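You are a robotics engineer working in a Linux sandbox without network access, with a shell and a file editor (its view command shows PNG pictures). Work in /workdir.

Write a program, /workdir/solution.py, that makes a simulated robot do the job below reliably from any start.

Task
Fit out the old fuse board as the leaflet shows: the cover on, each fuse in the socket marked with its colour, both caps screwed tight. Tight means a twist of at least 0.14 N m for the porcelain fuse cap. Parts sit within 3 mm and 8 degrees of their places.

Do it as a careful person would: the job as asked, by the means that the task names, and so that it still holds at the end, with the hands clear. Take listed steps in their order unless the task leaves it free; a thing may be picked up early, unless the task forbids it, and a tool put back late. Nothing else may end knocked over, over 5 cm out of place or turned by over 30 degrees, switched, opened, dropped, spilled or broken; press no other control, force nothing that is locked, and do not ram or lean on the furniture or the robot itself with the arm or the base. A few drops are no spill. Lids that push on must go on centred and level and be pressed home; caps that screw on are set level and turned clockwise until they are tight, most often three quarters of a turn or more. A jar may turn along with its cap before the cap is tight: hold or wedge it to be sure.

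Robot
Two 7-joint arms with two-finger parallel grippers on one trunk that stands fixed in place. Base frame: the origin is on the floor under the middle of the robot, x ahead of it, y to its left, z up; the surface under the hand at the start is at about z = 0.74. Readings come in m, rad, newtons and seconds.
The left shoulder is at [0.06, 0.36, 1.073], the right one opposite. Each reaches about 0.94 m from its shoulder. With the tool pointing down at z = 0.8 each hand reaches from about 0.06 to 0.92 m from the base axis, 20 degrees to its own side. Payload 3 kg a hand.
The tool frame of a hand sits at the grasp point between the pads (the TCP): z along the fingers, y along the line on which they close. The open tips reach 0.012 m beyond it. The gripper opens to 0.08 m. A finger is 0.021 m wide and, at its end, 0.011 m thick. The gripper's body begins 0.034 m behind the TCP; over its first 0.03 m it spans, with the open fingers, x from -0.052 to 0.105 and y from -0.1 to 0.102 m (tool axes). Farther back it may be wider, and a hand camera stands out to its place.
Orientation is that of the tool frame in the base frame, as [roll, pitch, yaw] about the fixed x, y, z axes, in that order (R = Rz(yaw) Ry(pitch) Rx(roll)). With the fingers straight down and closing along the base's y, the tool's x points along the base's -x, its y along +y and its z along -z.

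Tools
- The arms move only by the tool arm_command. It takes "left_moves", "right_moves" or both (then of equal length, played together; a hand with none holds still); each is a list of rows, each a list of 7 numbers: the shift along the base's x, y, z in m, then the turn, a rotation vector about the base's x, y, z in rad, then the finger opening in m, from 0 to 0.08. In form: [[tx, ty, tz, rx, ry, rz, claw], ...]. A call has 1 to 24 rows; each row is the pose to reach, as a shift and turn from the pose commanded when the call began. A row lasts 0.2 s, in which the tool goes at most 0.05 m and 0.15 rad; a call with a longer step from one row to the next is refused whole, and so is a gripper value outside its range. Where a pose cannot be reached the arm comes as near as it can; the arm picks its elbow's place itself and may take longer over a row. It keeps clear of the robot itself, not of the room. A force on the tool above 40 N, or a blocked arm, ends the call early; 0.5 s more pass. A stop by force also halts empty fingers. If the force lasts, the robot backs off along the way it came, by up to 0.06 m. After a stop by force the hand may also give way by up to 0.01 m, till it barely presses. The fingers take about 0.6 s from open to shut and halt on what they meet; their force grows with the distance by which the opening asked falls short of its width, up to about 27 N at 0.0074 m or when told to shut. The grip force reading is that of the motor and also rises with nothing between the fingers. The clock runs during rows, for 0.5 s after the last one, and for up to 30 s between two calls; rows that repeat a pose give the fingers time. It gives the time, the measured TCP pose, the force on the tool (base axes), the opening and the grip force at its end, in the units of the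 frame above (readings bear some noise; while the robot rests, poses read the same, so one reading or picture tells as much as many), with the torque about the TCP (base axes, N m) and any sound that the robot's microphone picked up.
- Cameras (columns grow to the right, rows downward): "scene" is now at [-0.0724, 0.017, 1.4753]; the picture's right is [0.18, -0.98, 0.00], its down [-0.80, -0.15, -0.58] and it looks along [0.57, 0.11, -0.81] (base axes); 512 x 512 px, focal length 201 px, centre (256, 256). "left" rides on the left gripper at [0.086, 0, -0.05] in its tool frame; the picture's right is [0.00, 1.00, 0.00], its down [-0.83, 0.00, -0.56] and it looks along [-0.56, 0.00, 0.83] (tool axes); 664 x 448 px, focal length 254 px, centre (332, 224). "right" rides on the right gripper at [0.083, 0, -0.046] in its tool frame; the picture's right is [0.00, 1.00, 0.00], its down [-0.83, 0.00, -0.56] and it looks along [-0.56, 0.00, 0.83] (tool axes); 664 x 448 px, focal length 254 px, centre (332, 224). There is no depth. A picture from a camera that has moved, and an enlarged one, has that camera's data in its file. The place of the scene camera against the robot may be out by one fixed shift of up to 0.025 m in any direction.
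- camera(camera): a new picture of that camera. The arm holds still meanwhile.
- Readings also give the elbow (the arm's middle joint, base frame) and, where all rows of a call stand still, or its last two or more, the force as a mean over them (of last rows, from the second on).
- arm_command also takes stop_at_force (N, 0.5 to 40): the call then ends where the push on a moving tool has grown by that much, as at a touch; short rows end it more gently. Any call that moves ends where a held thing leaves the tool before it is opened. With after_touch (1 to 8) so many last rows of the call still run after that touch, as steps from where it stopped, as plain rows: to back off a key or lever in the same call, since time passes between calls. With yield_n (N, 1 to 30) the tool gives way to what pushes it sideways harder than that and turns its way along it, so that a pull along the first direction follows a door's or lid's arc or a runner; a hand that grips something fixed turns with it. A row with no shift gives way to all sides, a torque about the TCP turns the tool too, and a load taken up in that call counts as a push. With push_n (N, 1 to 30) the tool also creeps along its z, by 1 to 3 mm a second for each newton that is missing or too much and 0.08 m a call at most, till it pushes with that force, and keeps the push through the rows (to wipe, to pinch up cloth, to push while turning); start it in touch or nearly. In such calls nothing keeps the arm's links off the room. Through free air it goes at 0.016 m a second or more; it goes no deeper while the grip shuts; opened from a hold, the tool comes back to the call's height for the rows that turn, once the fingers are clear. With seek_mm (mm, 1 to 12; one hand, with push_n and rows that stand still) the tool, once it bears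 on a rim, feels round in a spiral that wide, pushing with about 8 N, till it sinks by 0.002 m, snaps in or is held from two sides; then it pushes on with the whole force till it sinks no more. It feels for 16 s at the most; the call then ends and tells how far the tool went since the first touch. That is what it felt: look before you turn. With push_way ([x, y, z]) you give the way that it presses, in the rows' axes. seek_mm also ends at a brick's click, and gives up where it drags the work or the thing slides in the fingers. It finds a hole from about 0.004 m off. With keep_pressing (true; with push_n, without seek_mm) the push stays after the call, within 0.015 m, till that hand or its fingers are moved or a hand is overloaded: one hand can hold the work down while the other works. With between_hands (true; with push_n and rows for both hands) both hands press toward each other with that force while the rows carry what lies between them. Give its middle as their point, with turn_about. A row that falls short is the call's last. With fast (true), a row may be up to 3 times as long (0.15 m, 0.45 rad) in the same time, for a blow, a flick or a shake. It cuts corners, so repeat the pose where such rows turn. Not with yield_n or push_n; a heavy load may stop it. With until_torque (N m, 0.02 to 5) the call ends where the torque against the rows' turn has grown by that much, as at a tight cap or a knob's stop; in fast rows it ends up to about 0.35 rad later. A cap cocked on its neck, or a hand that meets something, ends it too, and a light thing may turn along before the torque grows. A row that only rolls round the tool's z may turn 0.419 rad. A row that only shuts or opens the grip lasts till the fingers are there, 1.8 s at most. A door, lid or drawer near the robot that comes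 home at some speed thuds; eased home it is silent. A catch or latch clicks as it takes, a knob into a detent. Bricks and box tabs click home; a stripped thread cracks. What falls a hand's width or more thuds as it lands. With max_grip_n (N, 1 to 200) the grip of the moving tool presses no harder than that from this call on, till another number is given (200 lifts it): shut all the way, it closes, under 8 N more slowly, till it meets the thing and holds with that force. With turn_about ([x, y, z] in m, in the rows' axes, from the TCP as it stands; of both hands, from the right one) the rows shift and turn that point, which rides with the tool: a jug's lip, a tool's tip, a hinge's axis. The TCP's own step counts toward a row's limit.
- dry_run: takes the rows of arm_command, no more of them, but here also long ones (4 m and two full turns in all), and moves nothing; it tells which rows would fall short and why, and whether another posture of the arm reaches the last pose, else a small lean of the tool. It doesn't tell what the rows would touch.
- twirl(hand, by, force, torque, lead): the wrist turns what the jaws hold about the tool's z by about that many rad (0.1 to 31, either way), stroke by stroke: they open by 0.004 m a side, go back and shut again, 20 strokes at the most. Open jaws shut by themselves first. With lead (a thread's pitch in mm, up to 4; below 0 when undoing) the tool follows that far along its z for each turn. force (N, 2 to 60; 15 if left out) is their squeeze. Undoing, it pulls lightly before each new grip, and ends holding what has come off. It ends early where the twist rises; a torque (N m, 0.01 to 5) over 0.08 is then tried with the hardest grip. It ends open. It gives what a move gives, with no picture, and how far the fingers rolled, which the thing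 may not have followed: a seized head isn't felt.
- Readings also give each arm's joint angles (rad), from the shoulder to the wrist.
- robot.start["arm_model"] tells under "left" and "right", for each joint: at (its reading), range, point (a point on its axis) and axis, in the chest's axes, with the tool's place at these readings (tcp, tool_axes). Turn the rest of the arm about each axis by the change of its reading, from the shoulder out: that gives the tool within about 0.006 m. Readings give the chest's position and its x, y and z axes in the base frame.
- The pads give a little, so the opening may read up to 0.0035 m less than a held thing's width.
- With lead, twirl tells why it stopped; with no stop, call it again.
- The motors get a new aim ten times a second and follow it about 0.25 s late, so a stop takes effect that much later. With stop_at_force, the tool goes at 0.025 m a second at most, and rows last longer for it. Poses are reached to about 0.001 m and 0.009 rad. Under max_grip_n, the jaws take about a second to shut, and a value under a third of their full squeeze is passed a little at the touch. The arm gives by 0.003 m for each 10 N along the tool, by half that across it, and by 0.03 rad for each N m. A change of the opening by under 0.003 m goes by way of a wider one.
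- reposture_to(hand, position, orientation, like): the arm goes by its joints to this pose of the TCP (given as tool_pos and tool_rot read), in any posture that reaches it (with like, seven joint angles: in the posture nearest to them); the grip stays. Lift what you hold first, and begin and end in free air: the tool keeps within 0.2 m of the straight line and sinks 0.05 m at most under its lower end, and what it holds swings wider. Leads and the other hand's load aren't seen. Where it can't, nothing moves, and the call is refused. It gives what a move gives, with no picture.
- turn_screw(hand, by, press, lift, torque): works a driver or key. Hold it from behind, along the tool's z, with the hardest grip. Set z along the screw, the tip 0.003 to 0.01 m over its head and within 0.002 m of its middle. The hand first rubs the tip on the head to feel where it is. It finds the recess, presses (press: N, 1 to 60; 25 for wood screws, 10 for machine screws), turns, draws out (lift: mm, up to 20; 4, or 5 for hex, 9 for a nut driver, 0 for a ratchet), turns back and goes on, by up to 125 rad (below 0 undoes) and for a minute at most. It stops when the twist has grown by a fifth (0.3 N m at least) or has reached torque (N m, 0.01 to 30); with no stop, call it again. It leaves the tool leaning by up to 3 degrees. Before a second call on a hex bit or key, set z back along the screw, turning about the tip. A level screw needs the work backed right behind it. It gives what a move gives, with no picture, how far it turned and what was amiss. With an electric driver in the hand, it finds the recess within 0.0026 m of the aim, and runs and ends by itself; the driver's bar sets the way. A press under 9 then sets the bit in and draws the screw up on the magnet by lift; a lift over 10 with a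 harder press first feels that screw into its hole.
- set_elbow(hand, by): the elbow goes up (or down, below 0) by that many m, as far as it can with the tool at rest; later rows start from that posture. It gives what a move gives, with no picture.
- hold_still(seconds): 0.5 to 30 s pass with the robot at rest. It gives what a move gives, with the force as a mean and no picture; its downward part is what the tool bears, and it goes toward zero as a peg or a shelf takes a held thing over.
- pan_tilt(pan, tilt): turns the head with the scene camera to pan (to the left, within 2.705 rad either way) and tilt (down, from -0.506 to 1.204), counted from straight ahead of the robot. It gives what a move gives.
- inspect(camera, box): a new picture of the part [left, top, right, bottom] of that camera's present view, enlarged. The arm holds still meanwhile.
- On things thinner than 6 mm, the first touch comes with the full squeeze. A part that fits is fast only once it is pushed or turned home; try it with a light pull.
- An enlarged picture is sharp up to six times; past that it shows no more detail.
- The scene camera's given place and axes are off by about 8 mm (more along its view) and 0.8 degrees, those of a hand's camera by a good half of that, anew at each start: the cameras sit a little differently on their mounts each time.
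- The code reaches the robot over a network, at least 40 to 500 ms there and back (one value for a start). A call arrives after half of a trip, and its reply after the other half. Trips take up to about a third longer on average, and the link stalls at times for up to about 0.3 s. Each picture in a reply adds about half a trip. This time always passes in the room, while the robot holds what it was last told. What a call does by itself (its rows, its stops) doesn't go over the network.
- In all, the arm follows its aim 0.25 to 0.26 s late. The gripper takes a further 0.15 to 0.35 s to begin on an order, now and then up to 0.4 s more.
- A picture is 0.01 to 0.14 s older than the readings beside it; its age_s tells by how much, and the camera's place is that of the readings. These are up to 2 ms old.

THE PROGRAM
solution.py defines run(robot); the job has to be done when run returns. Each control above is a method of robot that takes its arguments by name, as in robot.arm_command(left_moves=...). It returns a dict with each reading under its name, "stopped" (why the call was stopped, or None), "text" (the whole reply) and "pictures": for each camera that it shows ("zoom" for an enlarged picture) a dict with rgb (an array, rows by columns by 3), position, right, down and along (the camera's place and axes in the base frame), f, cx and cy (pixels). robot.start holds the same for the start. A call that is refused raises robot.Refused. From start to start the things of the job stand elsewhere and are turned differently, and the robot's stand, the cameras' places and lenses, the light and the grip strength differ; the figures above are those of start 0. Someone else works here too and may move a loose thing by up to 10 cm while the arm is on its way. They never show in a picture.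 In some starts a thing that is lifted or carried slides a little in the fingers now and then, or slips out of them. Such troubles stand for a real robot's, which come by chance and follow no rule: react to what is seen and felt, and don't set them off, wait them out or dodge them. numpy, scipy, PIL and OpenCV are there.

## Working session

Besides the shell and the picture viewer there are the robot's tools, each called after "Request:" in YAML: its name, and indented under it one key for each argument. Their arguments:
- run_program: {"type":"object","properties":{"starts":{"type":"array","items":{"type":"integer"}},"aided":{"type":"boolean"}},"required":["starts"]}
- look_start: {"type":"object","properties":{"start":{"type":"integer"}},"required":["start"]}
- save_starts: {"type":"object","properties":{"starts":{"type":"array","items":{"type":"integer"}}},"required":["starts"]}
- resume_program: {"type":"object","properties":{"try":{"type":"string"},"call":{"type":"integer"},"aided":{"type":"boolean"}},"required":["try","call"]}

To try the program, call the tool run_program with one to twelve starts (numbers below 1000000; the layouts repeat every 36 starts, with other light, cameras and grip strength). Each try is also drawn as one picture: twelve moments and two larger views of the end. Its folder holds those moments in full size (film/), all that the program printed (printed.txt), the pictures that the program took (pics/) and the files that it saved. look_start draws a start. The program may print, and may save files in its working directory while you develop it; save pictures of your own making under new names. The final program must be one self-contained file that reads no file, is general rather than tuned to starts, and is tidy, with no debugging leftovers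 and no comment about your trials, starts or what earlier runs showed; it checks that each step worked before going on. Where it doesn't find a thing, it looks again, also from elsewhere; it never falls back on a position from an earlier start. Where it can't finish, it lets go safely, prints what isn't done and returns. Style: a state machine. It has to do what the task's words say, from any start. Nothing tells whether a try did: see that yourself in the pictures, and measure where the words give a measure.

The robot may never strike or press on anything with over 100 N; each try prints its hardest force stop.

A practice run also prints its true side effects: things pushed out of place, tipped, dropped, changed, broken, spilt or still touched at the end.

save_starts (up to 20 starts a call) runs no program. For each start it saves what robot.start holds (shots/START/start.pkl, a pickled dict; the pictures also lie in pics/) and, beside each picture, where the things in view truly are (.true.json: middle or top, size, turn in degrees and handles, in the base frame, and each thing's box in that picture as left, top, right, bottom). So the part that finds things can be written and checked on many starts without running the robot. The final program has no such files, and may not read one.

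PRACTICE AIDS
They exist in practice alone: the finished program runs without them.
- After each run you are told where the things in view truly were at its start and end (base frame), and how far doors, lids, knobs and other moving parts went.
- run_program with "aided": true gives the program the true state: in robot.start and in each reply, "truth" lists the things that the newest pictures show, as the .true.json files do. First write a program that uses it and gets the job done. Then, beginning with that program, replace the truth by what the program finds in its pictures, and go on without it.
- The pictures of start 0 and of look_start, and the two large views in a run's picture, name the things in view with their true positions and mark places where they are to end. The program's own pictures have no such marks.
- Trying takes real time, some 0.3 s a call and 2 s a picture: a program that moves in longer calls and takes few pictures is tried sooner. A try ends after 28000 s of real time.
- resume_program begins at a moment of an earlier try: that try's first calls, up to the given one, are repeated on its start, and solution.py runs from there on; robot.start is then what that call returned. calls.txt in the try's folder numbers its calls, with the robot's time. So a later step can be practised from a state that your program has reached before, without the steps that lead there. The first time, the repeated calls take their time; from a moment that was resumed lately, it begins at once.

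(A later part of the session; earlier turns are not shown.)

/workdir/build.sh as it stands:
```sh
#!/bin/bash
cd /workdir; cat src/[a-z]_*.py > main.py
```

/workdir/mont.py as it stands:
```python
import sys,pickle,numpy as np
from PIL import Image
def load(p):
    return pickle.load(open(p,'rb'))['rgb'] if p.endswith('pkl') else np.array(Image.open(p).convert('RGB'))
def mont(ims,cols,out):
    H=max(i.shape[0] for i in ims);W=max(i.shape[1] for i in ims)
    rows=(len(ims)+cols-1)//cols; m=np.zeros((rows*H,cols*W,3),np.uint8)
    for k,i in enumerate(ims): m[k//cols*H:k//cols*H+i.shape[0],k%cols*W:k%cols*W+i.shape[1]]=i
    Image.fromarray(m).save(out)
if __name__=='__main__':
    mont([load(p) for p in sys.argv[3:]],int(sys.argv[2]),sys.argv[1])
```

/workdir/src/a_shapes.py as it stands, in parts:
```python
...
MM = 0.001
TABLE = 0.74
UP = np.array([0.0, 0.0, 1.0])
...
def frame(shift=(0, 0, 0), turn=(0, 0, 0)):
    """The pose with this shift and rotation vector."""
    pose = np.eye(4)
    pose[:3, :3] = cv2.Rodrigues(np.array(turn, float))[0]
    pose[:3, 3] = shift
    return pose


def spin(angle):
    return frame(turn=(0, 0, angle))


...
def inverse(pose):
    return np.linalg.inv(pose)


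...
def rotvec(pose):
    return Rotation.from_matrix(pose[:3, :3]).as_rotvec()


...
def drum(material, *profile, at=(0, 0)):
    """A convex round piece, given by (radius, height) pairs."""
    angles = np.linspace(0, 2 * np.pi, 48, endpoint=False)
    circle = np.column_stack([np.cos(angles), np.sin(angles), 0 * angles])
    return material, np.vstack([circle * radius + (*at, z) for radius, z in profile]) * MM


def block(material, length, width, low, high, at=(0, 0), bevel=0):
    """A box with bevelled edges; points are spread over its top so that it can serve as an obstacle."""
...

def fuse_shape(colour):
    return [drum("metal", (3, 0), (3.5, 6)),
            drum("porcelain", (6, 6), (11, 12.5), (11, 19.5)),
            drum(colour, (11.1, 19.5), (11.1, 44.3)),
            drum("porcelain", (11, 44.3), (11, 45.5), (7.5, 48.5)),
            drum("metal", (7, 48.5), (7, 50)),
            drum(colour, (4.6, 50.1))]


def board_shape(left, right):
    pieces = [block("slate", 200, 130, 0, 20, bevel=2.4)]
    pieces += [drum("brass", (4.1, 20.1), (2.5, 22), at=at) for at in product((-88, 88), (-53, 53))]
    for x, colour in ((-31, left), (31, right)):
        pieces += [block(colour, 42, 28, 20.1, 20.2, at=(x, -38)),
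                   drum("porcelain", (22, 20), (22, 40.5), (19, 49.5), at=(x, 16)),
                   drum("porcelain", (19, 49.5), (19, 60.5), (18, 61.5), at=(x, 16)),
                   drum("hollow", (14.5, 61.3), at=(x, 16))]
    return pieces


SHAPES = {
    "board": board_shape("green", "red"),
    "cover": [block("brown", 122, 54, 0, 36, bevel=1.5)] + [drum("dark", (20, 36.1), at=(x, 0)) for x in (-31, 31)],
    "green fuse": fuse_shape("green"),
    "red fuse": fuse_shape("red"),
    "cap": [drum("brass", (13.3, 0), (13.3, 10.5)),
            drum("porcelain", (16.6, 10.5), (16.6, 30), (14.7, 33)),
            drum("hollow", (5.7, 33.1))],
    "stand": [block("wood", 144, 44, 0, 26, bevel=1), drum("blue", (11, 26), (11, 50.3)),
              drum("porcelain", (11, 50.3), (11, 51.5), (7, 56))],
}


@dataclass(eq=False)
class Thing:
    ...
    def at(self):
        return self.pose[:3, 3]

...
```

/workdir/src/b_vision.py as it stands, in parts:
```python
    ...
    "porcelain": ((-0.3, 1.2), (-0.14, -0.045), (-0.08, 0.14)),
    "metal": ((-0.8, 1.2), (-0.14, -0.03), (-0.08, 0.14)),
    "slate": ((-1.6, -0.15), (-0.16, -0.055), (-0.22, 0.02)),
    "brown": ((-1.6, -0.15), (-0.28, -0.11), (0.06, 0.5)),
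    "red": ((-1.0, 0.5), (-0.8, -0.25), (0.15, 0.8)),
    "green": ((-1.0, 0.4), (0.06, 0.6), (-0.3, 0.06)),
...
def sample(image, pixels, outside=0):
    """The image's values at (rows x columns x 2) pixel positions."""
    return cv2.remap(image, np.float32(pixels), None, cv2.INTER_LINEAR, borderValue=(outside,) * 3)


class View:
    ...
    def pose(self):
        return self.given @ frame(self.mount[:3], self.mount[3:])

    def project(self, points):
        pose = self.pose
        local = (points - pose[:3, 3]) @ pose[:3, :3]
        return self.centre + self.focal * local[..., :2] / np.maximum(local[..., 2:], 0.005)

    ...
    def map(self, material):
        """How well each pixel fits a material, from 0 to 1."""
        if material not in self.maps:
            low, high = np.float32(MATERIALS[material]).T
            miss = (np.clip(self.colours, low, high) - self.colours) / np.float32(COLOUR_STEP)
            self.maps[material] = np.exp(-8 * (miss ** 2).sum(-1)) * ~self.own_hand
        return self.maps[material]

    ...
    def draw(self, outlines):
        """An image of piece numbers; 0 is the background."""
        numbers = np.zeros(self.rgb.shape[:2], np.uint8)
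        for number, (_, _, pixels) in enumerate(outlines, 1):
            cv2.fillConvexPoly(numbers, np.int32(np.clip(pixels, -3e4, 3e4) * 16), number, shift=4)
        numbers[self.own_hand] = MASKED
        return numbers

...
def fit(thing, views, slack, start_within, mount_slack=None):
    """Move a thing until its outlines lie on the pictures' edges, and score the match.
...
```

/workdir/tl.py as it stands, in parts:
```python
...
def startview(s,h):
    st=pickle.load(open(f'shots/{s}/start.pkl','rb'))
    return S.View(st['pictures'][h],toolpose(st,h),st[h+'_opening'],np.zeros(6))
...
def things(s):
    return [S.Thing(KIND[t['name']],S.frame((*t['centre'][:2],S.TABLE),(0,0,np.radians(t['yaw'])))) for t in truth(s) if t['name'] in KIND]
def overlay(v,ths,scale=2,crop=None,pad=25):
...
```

View /tmp/m.png

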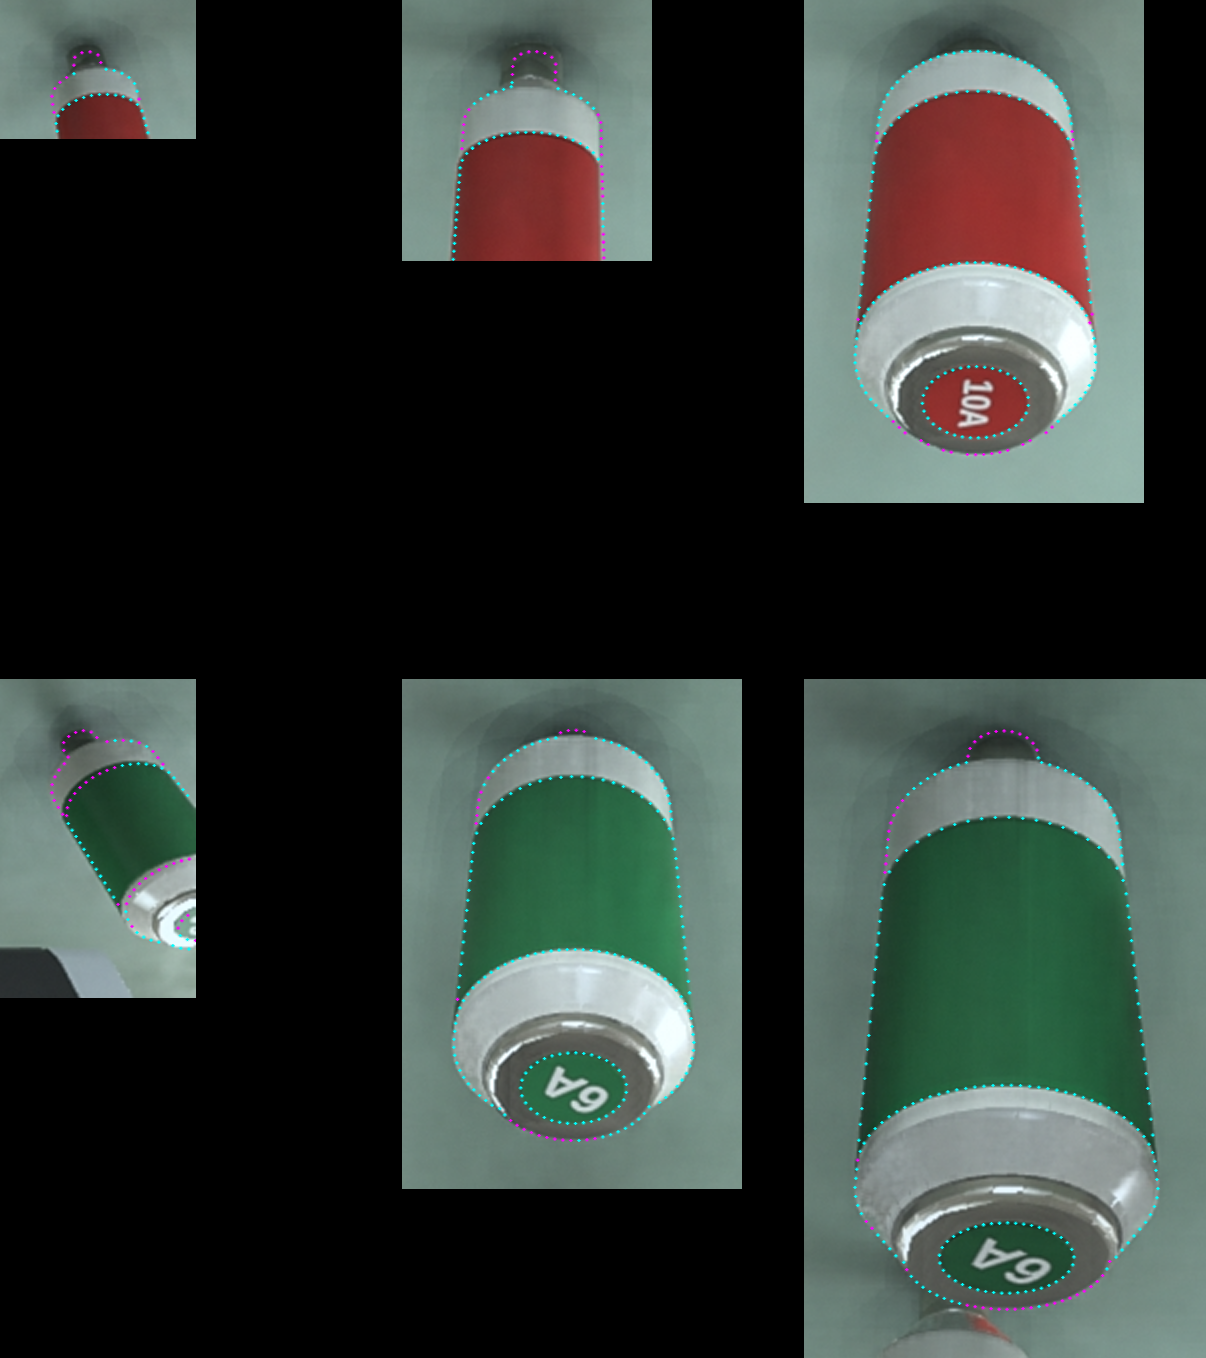

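```bash
cd /workdir && python3 - <<'E'
s=open('src/a_shapes.py').read()
a=s.index('def fuse_shape'); b=s.index('@dataclass')
s=s[:a]+'''def fuse_shape(colour):
    return [drum("porcelain", (4.5, 6), (10.7, 12.4), (10.7, 19.6)),
            drum(colour, (10.75, 19.6), (10.75, 44.2)),
            drum("porcelain", (10.7, 44.2), (10.7, 45.7), (7, 50)),
            drum(colour, (4.6, 50.1))]


def board_shape(left, right):
    pieces = [block("slate", 200, 130, 1, 21, bevel=2.4)]
    pieces += [drum("brass", (4.1, 21), (2.5, 22.8), at=at) for at in product((-88, 88), (-53, 53))]
    for x, colour in ((-31, left), (31, right)):
        pieces += [block(colour, 42, 28, 20.9, 21.1, at=(x, -38)),
                   drum("porcelain", (22, 21), (22, 41.4), (19, 50.3), at=(x, 16)),
                   drum("porcelain", (19, 50.3), (19, 61.2), (18, 62.2), at=(x, 16)),
                   drum("hollow", (14.5, 62), at=(x, 16))]
    return pieces


SHAPES = {
    "board": board_shape("green", "red"),
    "cover": [block("brown", 122, 54, 0, 36, bevel=1.2)] + [drum("dark", (20, 36.1), at=(x, 0)) for x in (-31, 31)],
    "green fuse": fuse_shape("green"),
    "red fuse": fuse_shape("red"),
    "cap": [drum("brass", (13.3, 0), (13.3, 13)),
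            drum("porcelain", (17.1, 13), (17.2, 28.5), (15.1, 33)),
            drum("hollow", (5.8, 33.1))],
    "stand": [block("wood", 144, 44, 0, 26, bevel=1), drum("blue", (10.7, 26), (10.7, 50.2)),
              drum("porcelain", (10.7, 50.2), (10.7, 51.7), (7, 56))],
}


'''+s[b:]
open('src/a_shapes.py','w').write(s)
s=open('src/b_vision.py').read()
s=s.replace('''    "metal": ((-0.8, 1.2), (-0.14, -0.03), (-0.08, 0.14)),
''','')
open('src/b_vision.py','w').write(s)
E
cat > src/c_detect.py <<'E'


# For each kind: a telling material, where a patch of it lies (mm), the patch's radius, and the turns to try.
CUES = {
    "board": ("red", (31, -38, 21), 0.016, 36),
    "cover": ("brown", (0, 0, 26), 0.04, 24),
    "stand": ("blue", (0, 0, 40), 0.012, 24),
    "green fuse": ("green", (0, 0, 34), 0.012, 1),
    "red fuse": ("red", (0, 0, 34), 0.012, 1),
    "cap": ("porcelain", (0, 0, 26), 0.017, 1),
}
CELL = 0.003
GRID = np.stack(np.meshgrid(np.arange(0.1, 1.15, CELL), np.arange(-0.9, 0.65, CELL), [0.0]), -1)[:, :, 0]
ON_TABLE = (0.01, 0.01, 0, 0, 0, 0.2)


def patches(view, material, height, radius):
    """Where patches of a material stand out from the table, the clearest first."""
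    points = GRID + height * UP
    pixels = view.project(points)
    patch = cv2.GaussianBlur(sample(view.map(material), pixels), (0, 0), 0.6 * radius / CELL)
    strength = patch * cv2.blur(sample(view.map("table"), pixels), (int(6 * radius / CELL),) * 2) ** 2
    peaks = (strength == cv2.dilate(strength, np.ones((int(2.5 * radius / CELL),) * 2))) & (strength > 0.01)
    return points[peaks][np.argsort(-strength[peaks])]


def colour_match(view, kind, poses):
    """How well the picture's colours suit a thing of this kind at each of these poses."""
    total = weights = 0
    for material, points in SHAPES[kind]:
        middle = points.mean(0)
        probes = middle + 0.75 * (points[::len(points) // 30 + 1] - middle)
        pixels = view.project(np.einsum("hij,nj->hni", poses[:, :3, :3], probes) + poses[:, None, :3, 3])
        weight = np.ptp(points, axis=0).max()
        total, weights = total + weight * sample(view.map(material), pixels).mean(1), weights + weight
    return total / weights


def share_in_view(view, thing):
    return float(sample(np.float32(~view.own_hand), view.project(thing.points)[None, ::3]).mean())


def detect(view, kind):
    """The things of one kind that a picture shows on the table, the surest first."""
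    material, cue, radius, turns = CUES[kind]
    cue = np.array(cue) * MM
    nudges = [frame((x * radius, y * radius, 0)) for x, y in product((-0.3, 0, 0.3), repeat=2)]
    choices = np.array([nudge @ spin(angle) @ frame(-cue) for nudge in nudges
                        for angle in np.linspace(0, 2 * np.pi, turns, endpoint=False)])
    found = []
    for place in patches(view, material, TABLE + cue[2], radius)[:6]:
        poses = frame(place) @ choices
        match = colour_match(view, kind, poses)
        thing = Thing(kind, poses[np.argmax(match)])
        if share_in_view(view, thing) > 0.6:
            fit(thing, [view], np.multiply(ON_TABLE, (1, 1, 1, 1, 1, turns > 1)), 0.012 if turns > 1 else 0.008)
            thing.colour = colour_match(view, kind, thing.pose[None])[0]
            found.append(thing)
    return sorted(found, key=lambda thing: -thing.score)
E
./build.sh; cat > t6.py <<'E'
from tl import *
import sys
res={k:[] for k in S.CUES}; miss={k:[] for k in S.CUES}; t0=time.time()
for s in range(36):
    T=things(s)
    for h in('right','left'):
        v=startview(s,h)
        for k in S.CUES:
            D=S.detect(v,k); TT=[t for t in T if t.kind==k]
            for d in D:
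                e=min([np.linalg.norm((d.at-t.at)[:2]) for t in TT]); dist=np.linalg.norm(v.pose[:3,3]-d.at)
                ok=e<0.015+0.03*dist
                if ok and k in('board','cover','stand'):
                    a=S.rotvec(d.pose@S.inverse(TT[0].pose))[2]; a=a if k=='board' else (a+np.pi/2)%np.pi-np.pi/2; ok=abs(a)<0.1
                res[k].append((ok,d.score,d.colour,dist,s,h=='right',e,*d.at[:2]))
            for t in TT:
                dist=np.linalg.norm(v.pose[:3,3]-t.at)
                if S.share_in_view(v,t)>0.9 and not any(np.linalg.norm((d.at-t.at)[:2])<0.015+0.03*dist for d in D): miss[k].append((s,h[0],round(float(dist),2)))
print(time.time()-t0)
pickle.dump(res,open('/tmp/res.pkl','wb'))
import matplotlib; matplotlib.use('Agg'); import matplotlib.pyplot as plt
f,ax=plt.subplots(2,3,figsize=(18,11))
for a,k in zip(ax.ravel(),res):
    r=np.array(res[k],float); a.scatter(r[:,1],r[:,2],c=np.where(r[:,0]>0,'g','r'),s=8/r[:,3]**2,alpha=.6); a.set_title(k); a.grid(); print(k,int(r[:,0].sum()),'missed',miss[k])
plt.tight_layout(); plt.savefig('/tmp/m.png',dpi=80)
E
python3 t6.py
```

```text
82.35230445861816Traceback (most recent call last):
  File "/workdir/t6.py", line 21, in <module>
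    import matplotlib; matplotlib.use('Agg'); import matplotlib.pyplot as plt
    ^^^^^^^^^^^^^^^^^
ModuleNotFoundError: No module named 'matplotlib'
```

View /tmp/m.png

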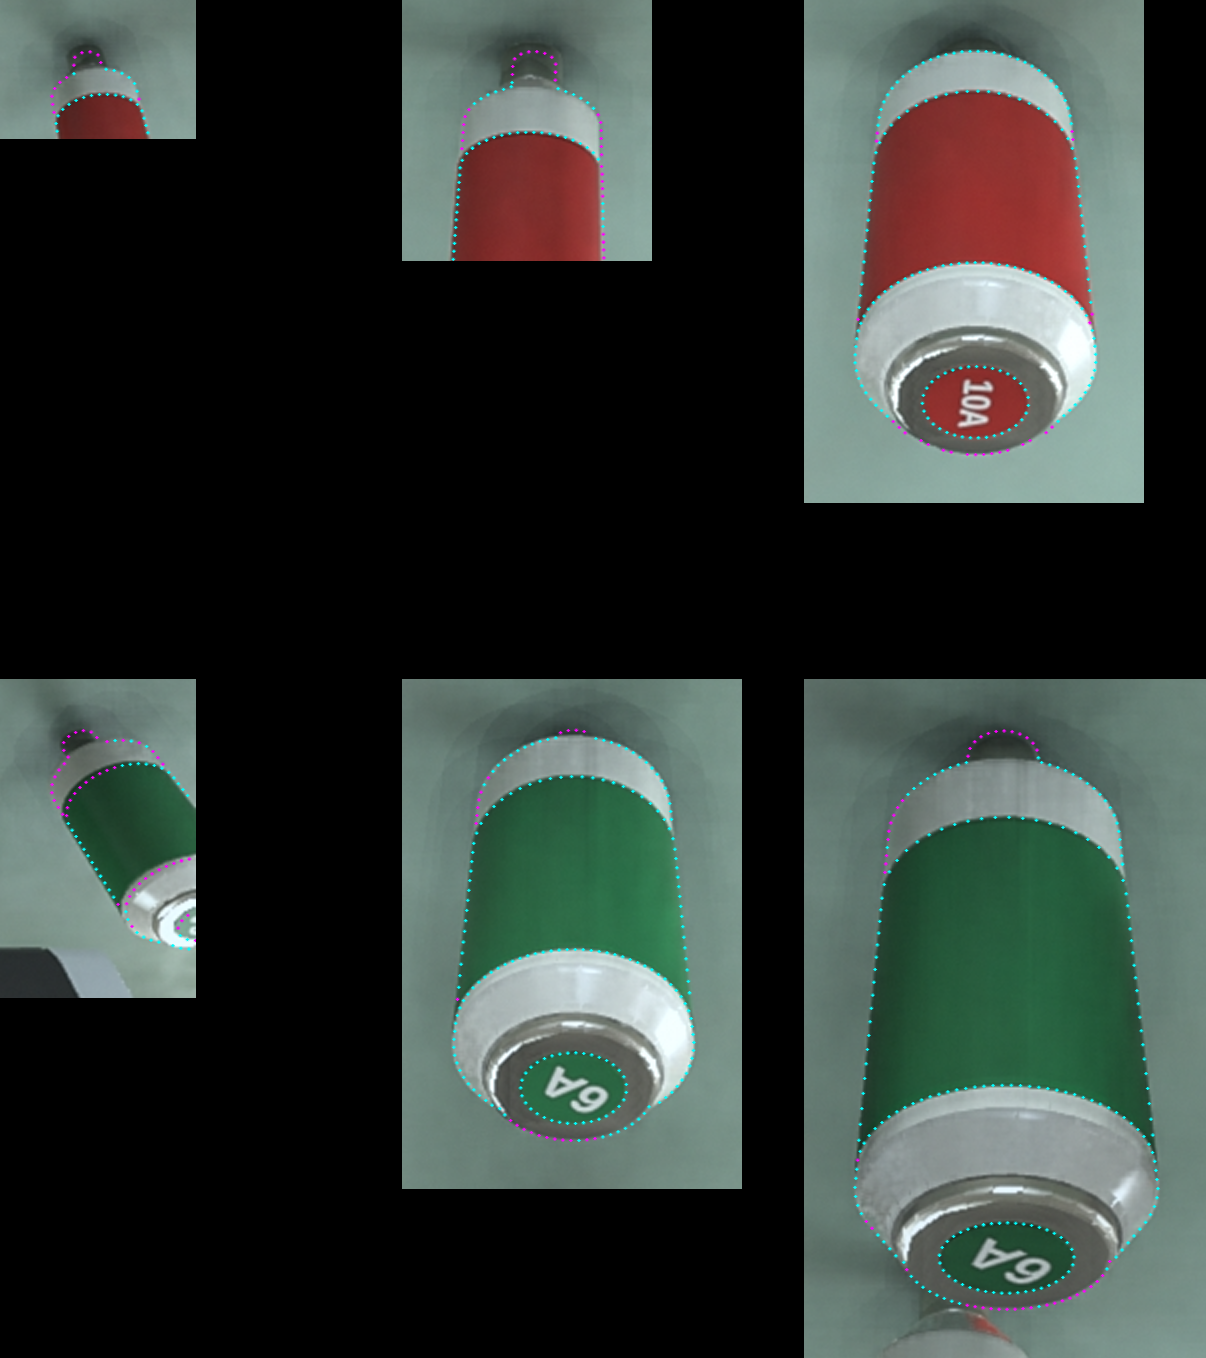

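```bash
cd /workdir && cat > plot6.py <<'E'
import pickle,numpy as np,cv2
from mont import mont
res=pickle.load(open('/tmp/res.pkl','rb')); ims=[]
for k in res:
    im=np.full((420,420,3),255,np.uint8)
    for g in range(11): cv2.line(im,(10+40*g,10),(10+40*g,410),(220,)*3); cv2.line(im,(10,10+40*g),(410,10+40*g),(220,)*3)
    for r in res[k]: cv2.circle(im,(int(10+400*r[1]),int(410-400*r[2])),int(np.clip(1.5/r[3],1,6)),(0,150,0) if r[0] else (220,0,0),1)
    cv2.putText(im,k+' %d'%sum(r[0] for r in res[k]),(20,30),0,.7,(0,0,0)); ims.append(im)
mont(ims,3,'/tmp/m.png')
E
python3 - <<'E'
s=open('/workdir/t6.py').read(); s=s[:s.index('import matplotlib')]+"print(miss)\nimport plot6\n"; open('/workdir/t6.py','w').write(s)
E
python3 plot6.py
```

```text
(no output)
```

View /tmp/m.png

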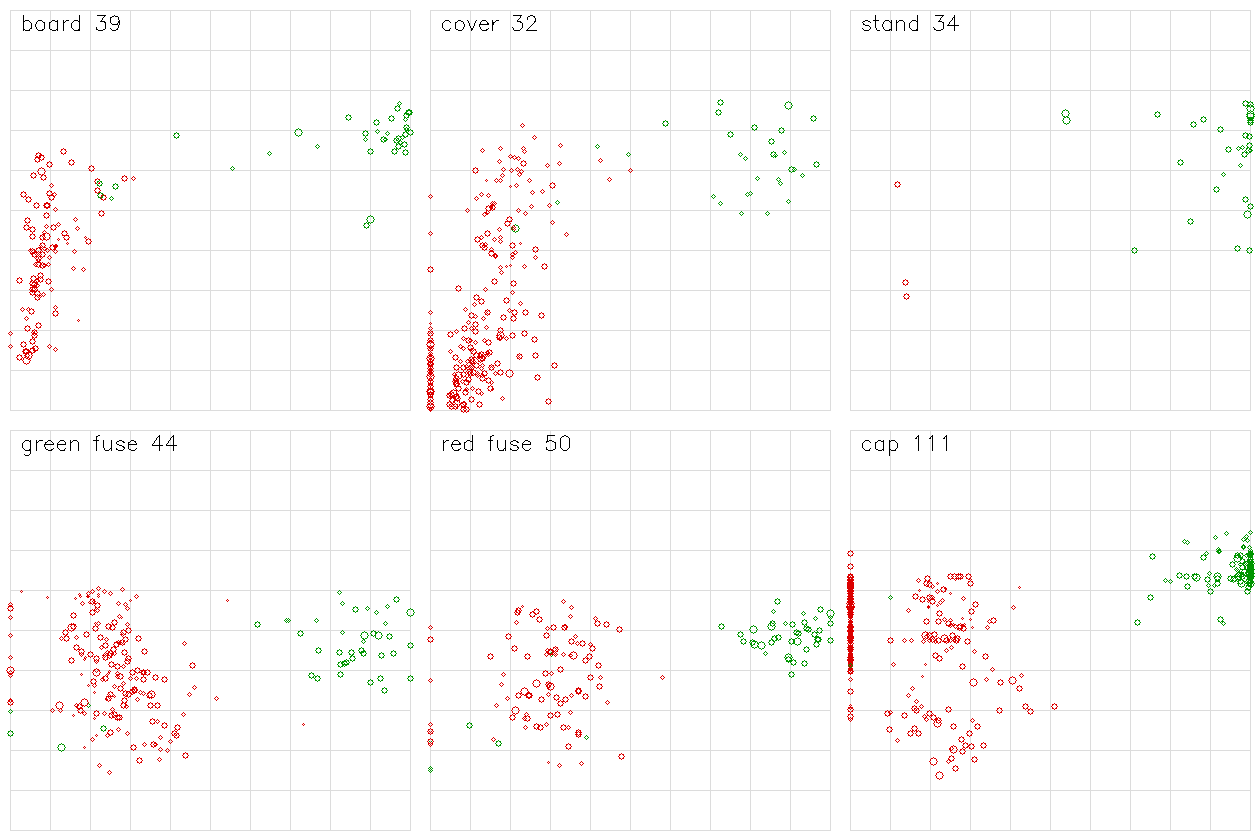

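```bash
cd /workdir && python3 - <<'E'
s=open('src/c_detect.py').read()
a=s.index('def colour_match'); b=s.index('def share_in_view')
s=s[:a]+'''def colour_match(view, kind, poses):
    """How well the picture's colours suit a thing of this kind at each of these poses."""
    probes = []
    for material, points in SHAPES[kind]:
        middle = points.mean(0)
        probes.append((material, middle + 0.8 * (points[::len(points) // 40 + 1] - middle)))
    half = np.ptp(np.vstack([points for _, points in SHAPES[kind]]), axis=0) / 2
    around = [(x * (half[0] + 0.01), y * (half[1] + 0.01), half[2] / 2)
              for x, y in product(np.linspace(-1, 1, 7), repeat=2) if max(abs(x), abs(y)) == 1]
    total = 0
    for material, points in probes + [("table", np.array(around))]:
        pixels = view.project(points @ poses[:, :3, :3].swapaxes(1, 2) + poses[:, None, :3, 3])
        total += np.sqrt(np.ptp(points, axis=0).max()) * sample(view.map(material), pixels).mean(1)
    return total


'''+s[b:]
s=s.replace('''            thing.colour = colour_match(view, kind, thing.pose[None])[0]
''','''            if 0.25 < thing.score < 0.9:
                fit(thing, [view], np.multiply(ON_TABLE, (1, 1, 1, 1, 1, turns > 1)), 0.012 if turns > 1 else 0.006)
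            thing.colour = share_in_view(view, thing)*.95
''')
open('src/c_detect.py','w').write(s)
s=open('t6.py').read()
s=s.replace("if S.share_in_view(v,t)>0.9 and not any(np.linalg.norm((d.at-t.at)[:2])<0.015+0.03*dist for d in D): miss[k].append((s,h[0],round(float(dist),2)))",
"""if S.share_in_view(v,t)>0.9 and dist<0.6 and not any(np.linalg.norm((d.at-t.at)[:2])<0.015+0.03*dist and d.score>0.62 for d in D):
                    near=[d for d in D if np.linalg.norm((d.at-t.at)[:2])<0.04]
                    miss[k].append((s,h[0],round(float(dist),2),[round(d.score,2) for d in near]))
                    u=v.project(t.at+[0,0,.02]); r=(.13 if k=='board' else .09 if k in('cover','stand') else .05)*v.focal/dist*1.3; sc=125/r
                    im=overlay(v,near[:1],4); crop=cv2.getRectSubPix(im,(int(8*r),int(8*r)),tuple(map(float,u*4))); crop=cv2.resize(crop,(250,250),interpolation=cv2.INTER_AREA); cv2.putText(crop,f'{s}{h[0]} {k}',(3,15),0,.5,(255,255,0)); CR.append(crop)""").replace("t0=time.time()","t0=time.time(); CR=[]").replace("import plot6","mont(CR[:48],8,'/tmp/m2.png')\nimport plot6")
open('t6.py','w').write(s)
E
./build.sh; python3 t6.py
```

```text
62.37653970718384
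{'board': [(0, 'r', 0.4, [0.45]), (0, 'l', 0.47, []), (2, 'r', 0.36, [0.2]), (3, 'r', 0.38, [0.24]), (4, 'l', 0.56, [0.57]), (9, 'r', 0.46, [0.16]), (16, 'r', 0.41, []), (18, 'r', 0.45, []), (24, 'r', 0.44, [0.07]), (26, 'r', 0.39, []), (27, 'r', 0.45, [0.25]), (28, 'l', 0.47, [0.23]), (32, 'l', 0.5, []), (34, 'r', 0.41, [0.22]), (35, 'r', 0.41, [0.14])], 'cover': [(0, 'r', 0.54, [0.47]), (2, 'r', 0.39, [0.27]), (5, 'r', 0.55, [0.22]), (15, 'r', 0.51, [0.22]), (19, 'r', 0.54, [0.27]), (20, 'l', 0.6, []), (24, 'l', 0.55, [0.25]), (25, 'r', 0.42, [0.2]), (25, 'l', 0.54, [0.18]), (29, 'r', 0.59, [0.23]), (31, 'r', 0.4, [0.13]), (31, 'l', 0.46, [0.16])], 'stand': [(0, 'l', 0.36, [0.28, 0.16]), (3, 'l', 0.32, []), (6, 'r', 0.41, [0.1]), (12, 'l', 0.37, []), (14, 'l', 0.37, [])], 'green fuse': [(0, 'l', 0.59, [0.2]), (1, 'l', 0.4, [0.29]), (10, 'r', 0.42, [0.28]), (19, 'r', 0.48, [0.62])], 'red fuse': [(3, 'r', 0.47, [0.19]), (6, 'r', 0.55, [0.33]), (21, 'r', 0.49, [0.17]), (30, 'r', 0.43, [0.13])], 'cap': [(27, 'r', 0.56, [0.21])]}
```

View /tmp/m2.png

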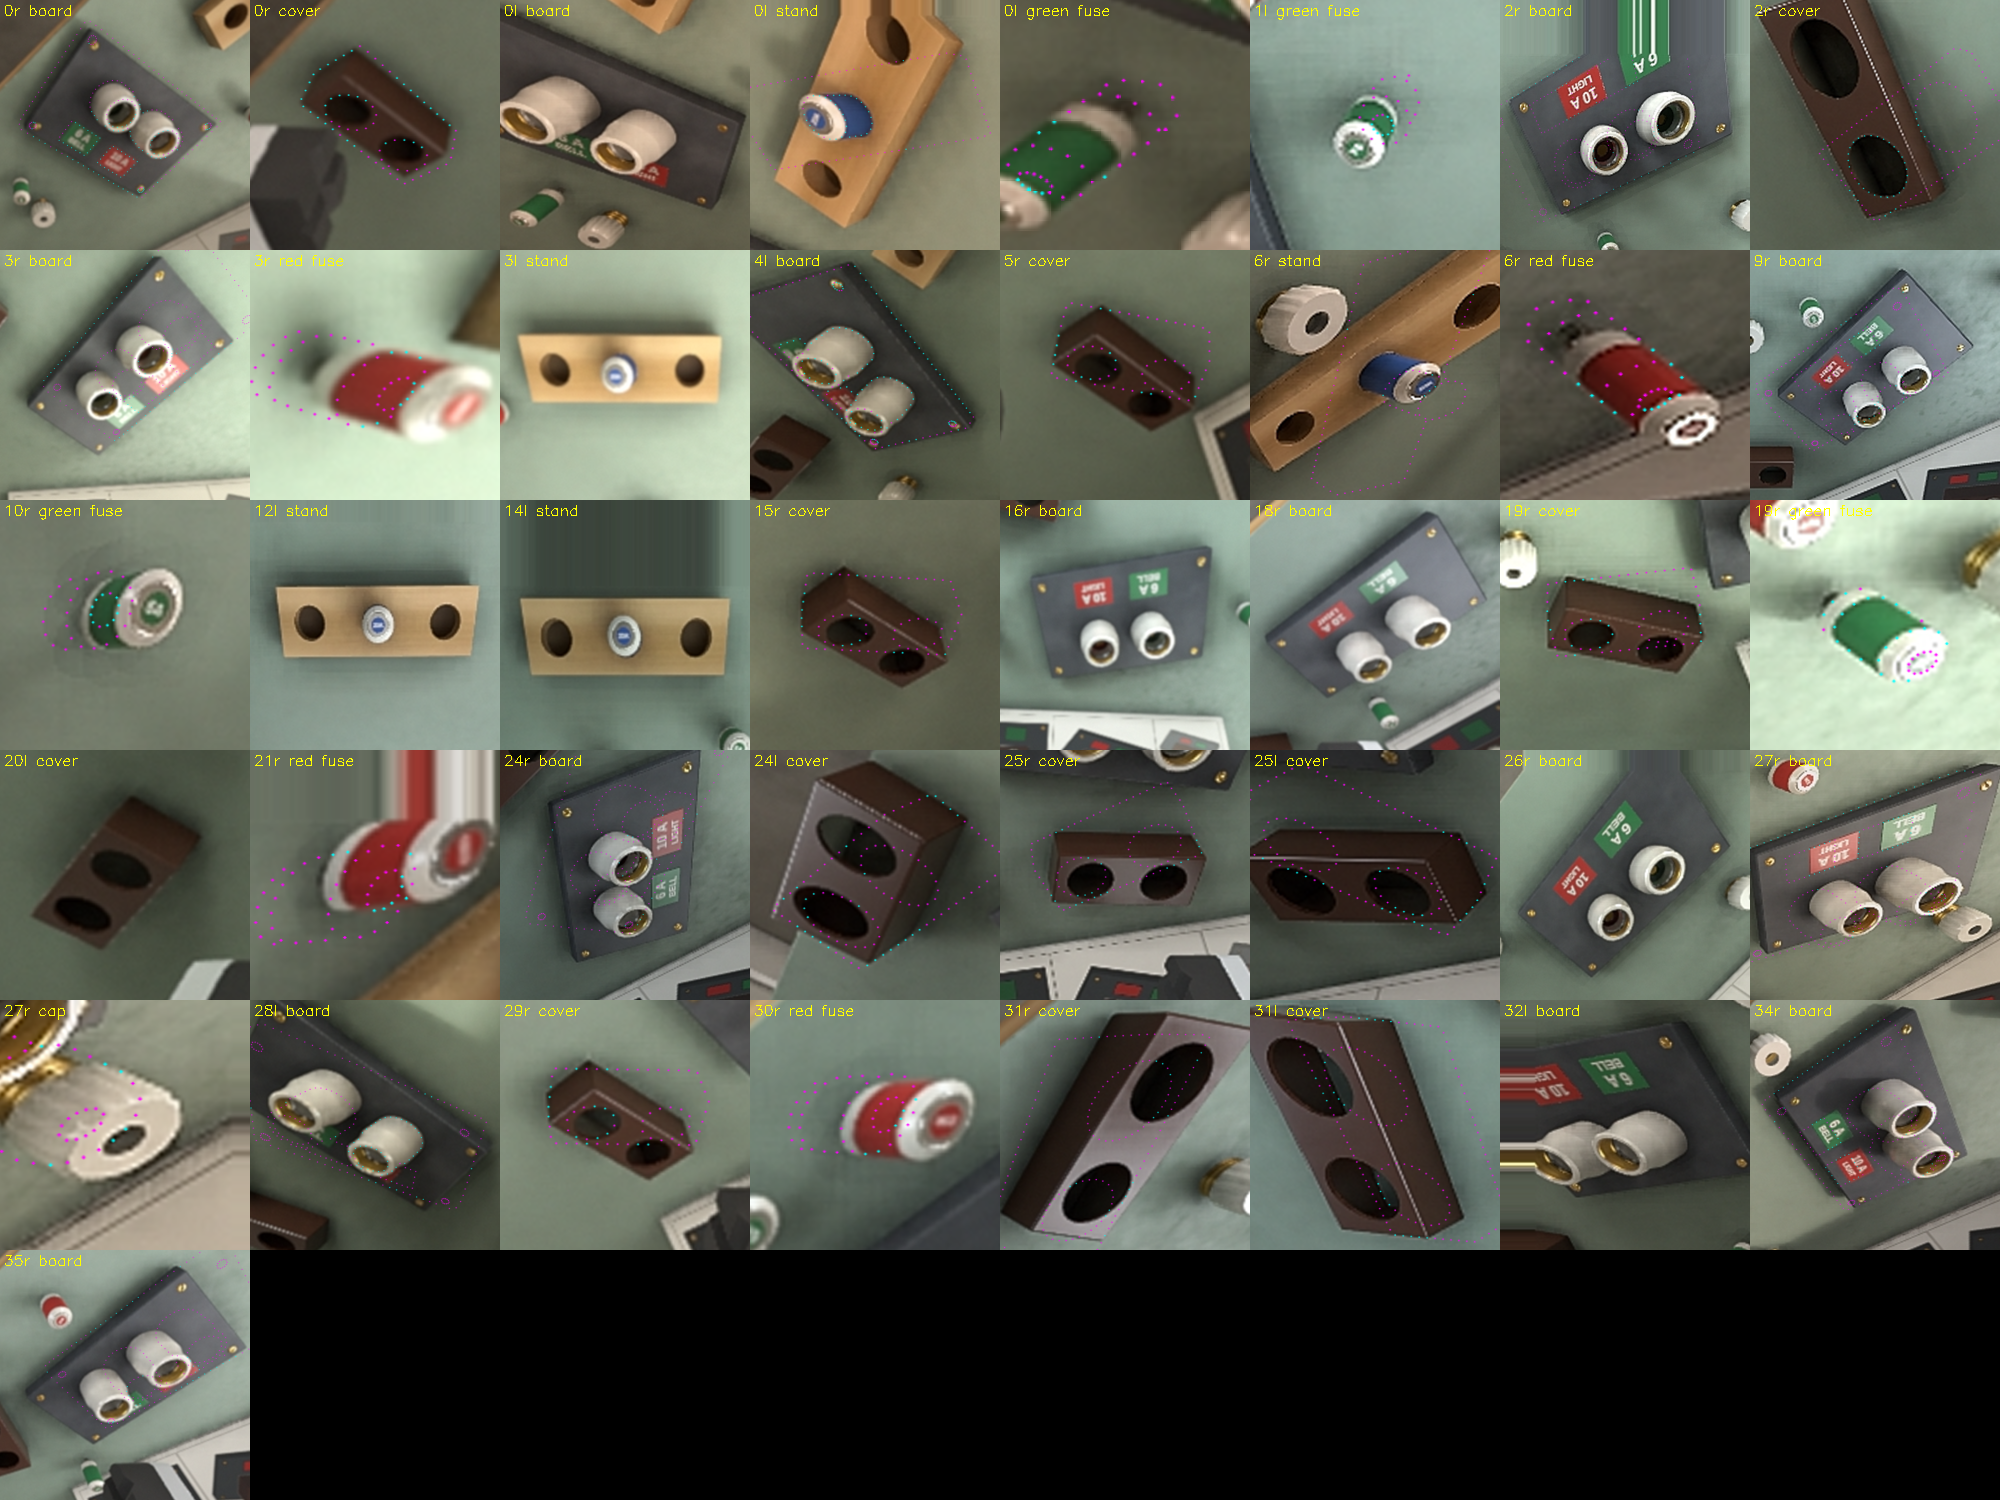

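```bash
cd /workdir && cat > src/c_detect.py <<'E'


# For each kind: its telling material, the height and the radius of that patch, and the turns to try.
CUES = {
    "board": ("slate", 0.02, 0.08, np.arange(0, 360, 10)),
    "cover": ("brown", 0.025, 0.045, np.arange(0, 180, 10)),
    "stand": ("wood", 0.02, 0.045, np.arange(0, 180, 10)),
    "green fuse": ("green", 0.034, 0.014, [0]),
    "red fuse": ("red", 0.034, 0.014, [0]),
    "cap": ("porcelain", 0.026, 0.017, [0]),
}
CELL = 0.003
GRID = np.stack(np.meshgrid(np.arange(0.1, 1.15, CELL), np.arange(-0.9, 0.65, CELL), [0.0]), -1)[:, :, 0]
DISC = np.array([spot for spot in product(np.linspace(-1, 1, 29), repeat=2) if np.hypot(*spot) <= 1])
ON_TABLE = np.array([0.01, 0.01, 0, 0, 0, 0.2])


def patches(view, material, height, radius):
    """Where on the table patches of a material stand out from it, the clearest first."""
    pixels = view.project(GRID + (TABLE + height) * UP)
    size = (int(1.7 * radius / CELL) | 1,) * 2
    patch = cv2.blur(cv2.blur(sample(view.map(material), pixels), size), size)
    strength = patch * cv2.blur(sample(view.map("table"), pixels), (3 * size[0],) * 2) ** 2
    peaks = (patch == cv2.dilate(patch, np.ones(size))) & (strength > 0.005)
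    return GRID[peaks][np.argsort(-strength[peaks])] + TABLE * UP


def best_by_colour(view, kind, poses, spread):
    """Of these poses, each also shifted by up to spread, the one that the picture's colours suit best."""
    nudges = np.array(list(product(np.linspace(-spread, spread, 9), repeat=2))) @ np.eye(2, 3)
    outline = view.project(Thing(kind, poses[0]).points)
    probes = outline.mean(0) + 1.2 * np.linalg.norm(outline - outline.mean(0), axis=1).max() * DISC
    shifts = view.project(poses[0][:3, 3] + nudges) - view.project(poses[0][:3, 3])
    seen = {name: sample(view.map(name), probes[:, None] + shifts) * (2 if name in ("red", "green") else 1)
            for name in {"table"} | {material for material, _ in SHAPES[kind]}}
    matches = []
    for pose in poses:
        outlines = view.outlines(Thing(kind, pose))
        numbers = cv2.remap(view.draw(outlines), np.float32(probes[None]), None, cv2.INTER_NEAREST)[0]
        materials = ["table"] + [entry[0] for entry in outlines]
        matches.append(sum(seen[name][numbers == number].sum(0) for number, name in enumerate(materials)))
    pose, nudge = np.unravel_index(np.argmax(matches), np.shape(matches))
    return Thing(kind, frame(nudges[nudge]) @ poses[pose])


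def share_in_view(view, thing):
    return float(sample(np.float32(~view.own_hand), view.project(thing.points)[None, ::3]).mean())


def detect(view, kind):
    """The things of one kind that a picture shows on the table, the surest first."""
    material, height, radius, turns = CUES[kind]
    slack = ON_TABLE * (1, 1, 1, 1, 1, len(turns) > 1)
    found = []
    for place in patches(view, material, height, radius)[:3 if len(turns) > 1 else 6]:
        thing = best_by_colour(view, kind, [frame(place, np.radians(turn) * UP) for turn in turns], 0.01 + 0.3 * radius)
        if share_in_view(view, thing) > 0.6:
            fit(thing, [view], slack, 0.005 + 0.1 * radius)
            thing.colour = share_in_view(view, thing)*.95
            found.append(thing)
    return sorted(found, key=lambda thing: -thing.score)
E
sed -i 's/"red": ((-1.0, 0.5), (-0.8, -0.25), (0.15, 0.8))/"red": ((-1.0, 0.5), (-0.8, -0.22), (0.12, 0.8))/' src/b_vision.py
./build.sh; python3 t6.py; python3 mont.py /tmp/m3.png 1 /tmp/m.png /tmp/m2.png
```

```text
101.69030380249023
{'board': [(0, 'r', 0.4, [0.44]), (0, 'l', 0.47, [0.4]), (4, 'l', 0.56, [0.56]), (27, 'r', 0.45, [0.52]), (32, 'l', 0.5, [])], 'cover': [(0, 'r', 0.54, [0.46]), (24, 'l', 0.55, [0.35]), (31, 'r', 0.4, [0.54])], 'stand': [(0, 'l', 0.36, [0.54]), (1, 'r', 0.45, [0.38]), (6, 'r', 0.41, [0.53]), (10, 'r', 0.52, []), (15, 'l', 0.43, [0.46]), (16, 'r', 0.51, []), (19, 'l', 0.45, []), (23, 'l', 0.38, []), (29, 'r', 0.54, [0.37]), (33, 'l', 0.43, [])], 'green fuse': [(19, 'r', 0.48, [0.62])], 'red fuse': [], 'cap': [(20, 'r', 0.52, []), (33, 'r', 0.59, [])]}
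```

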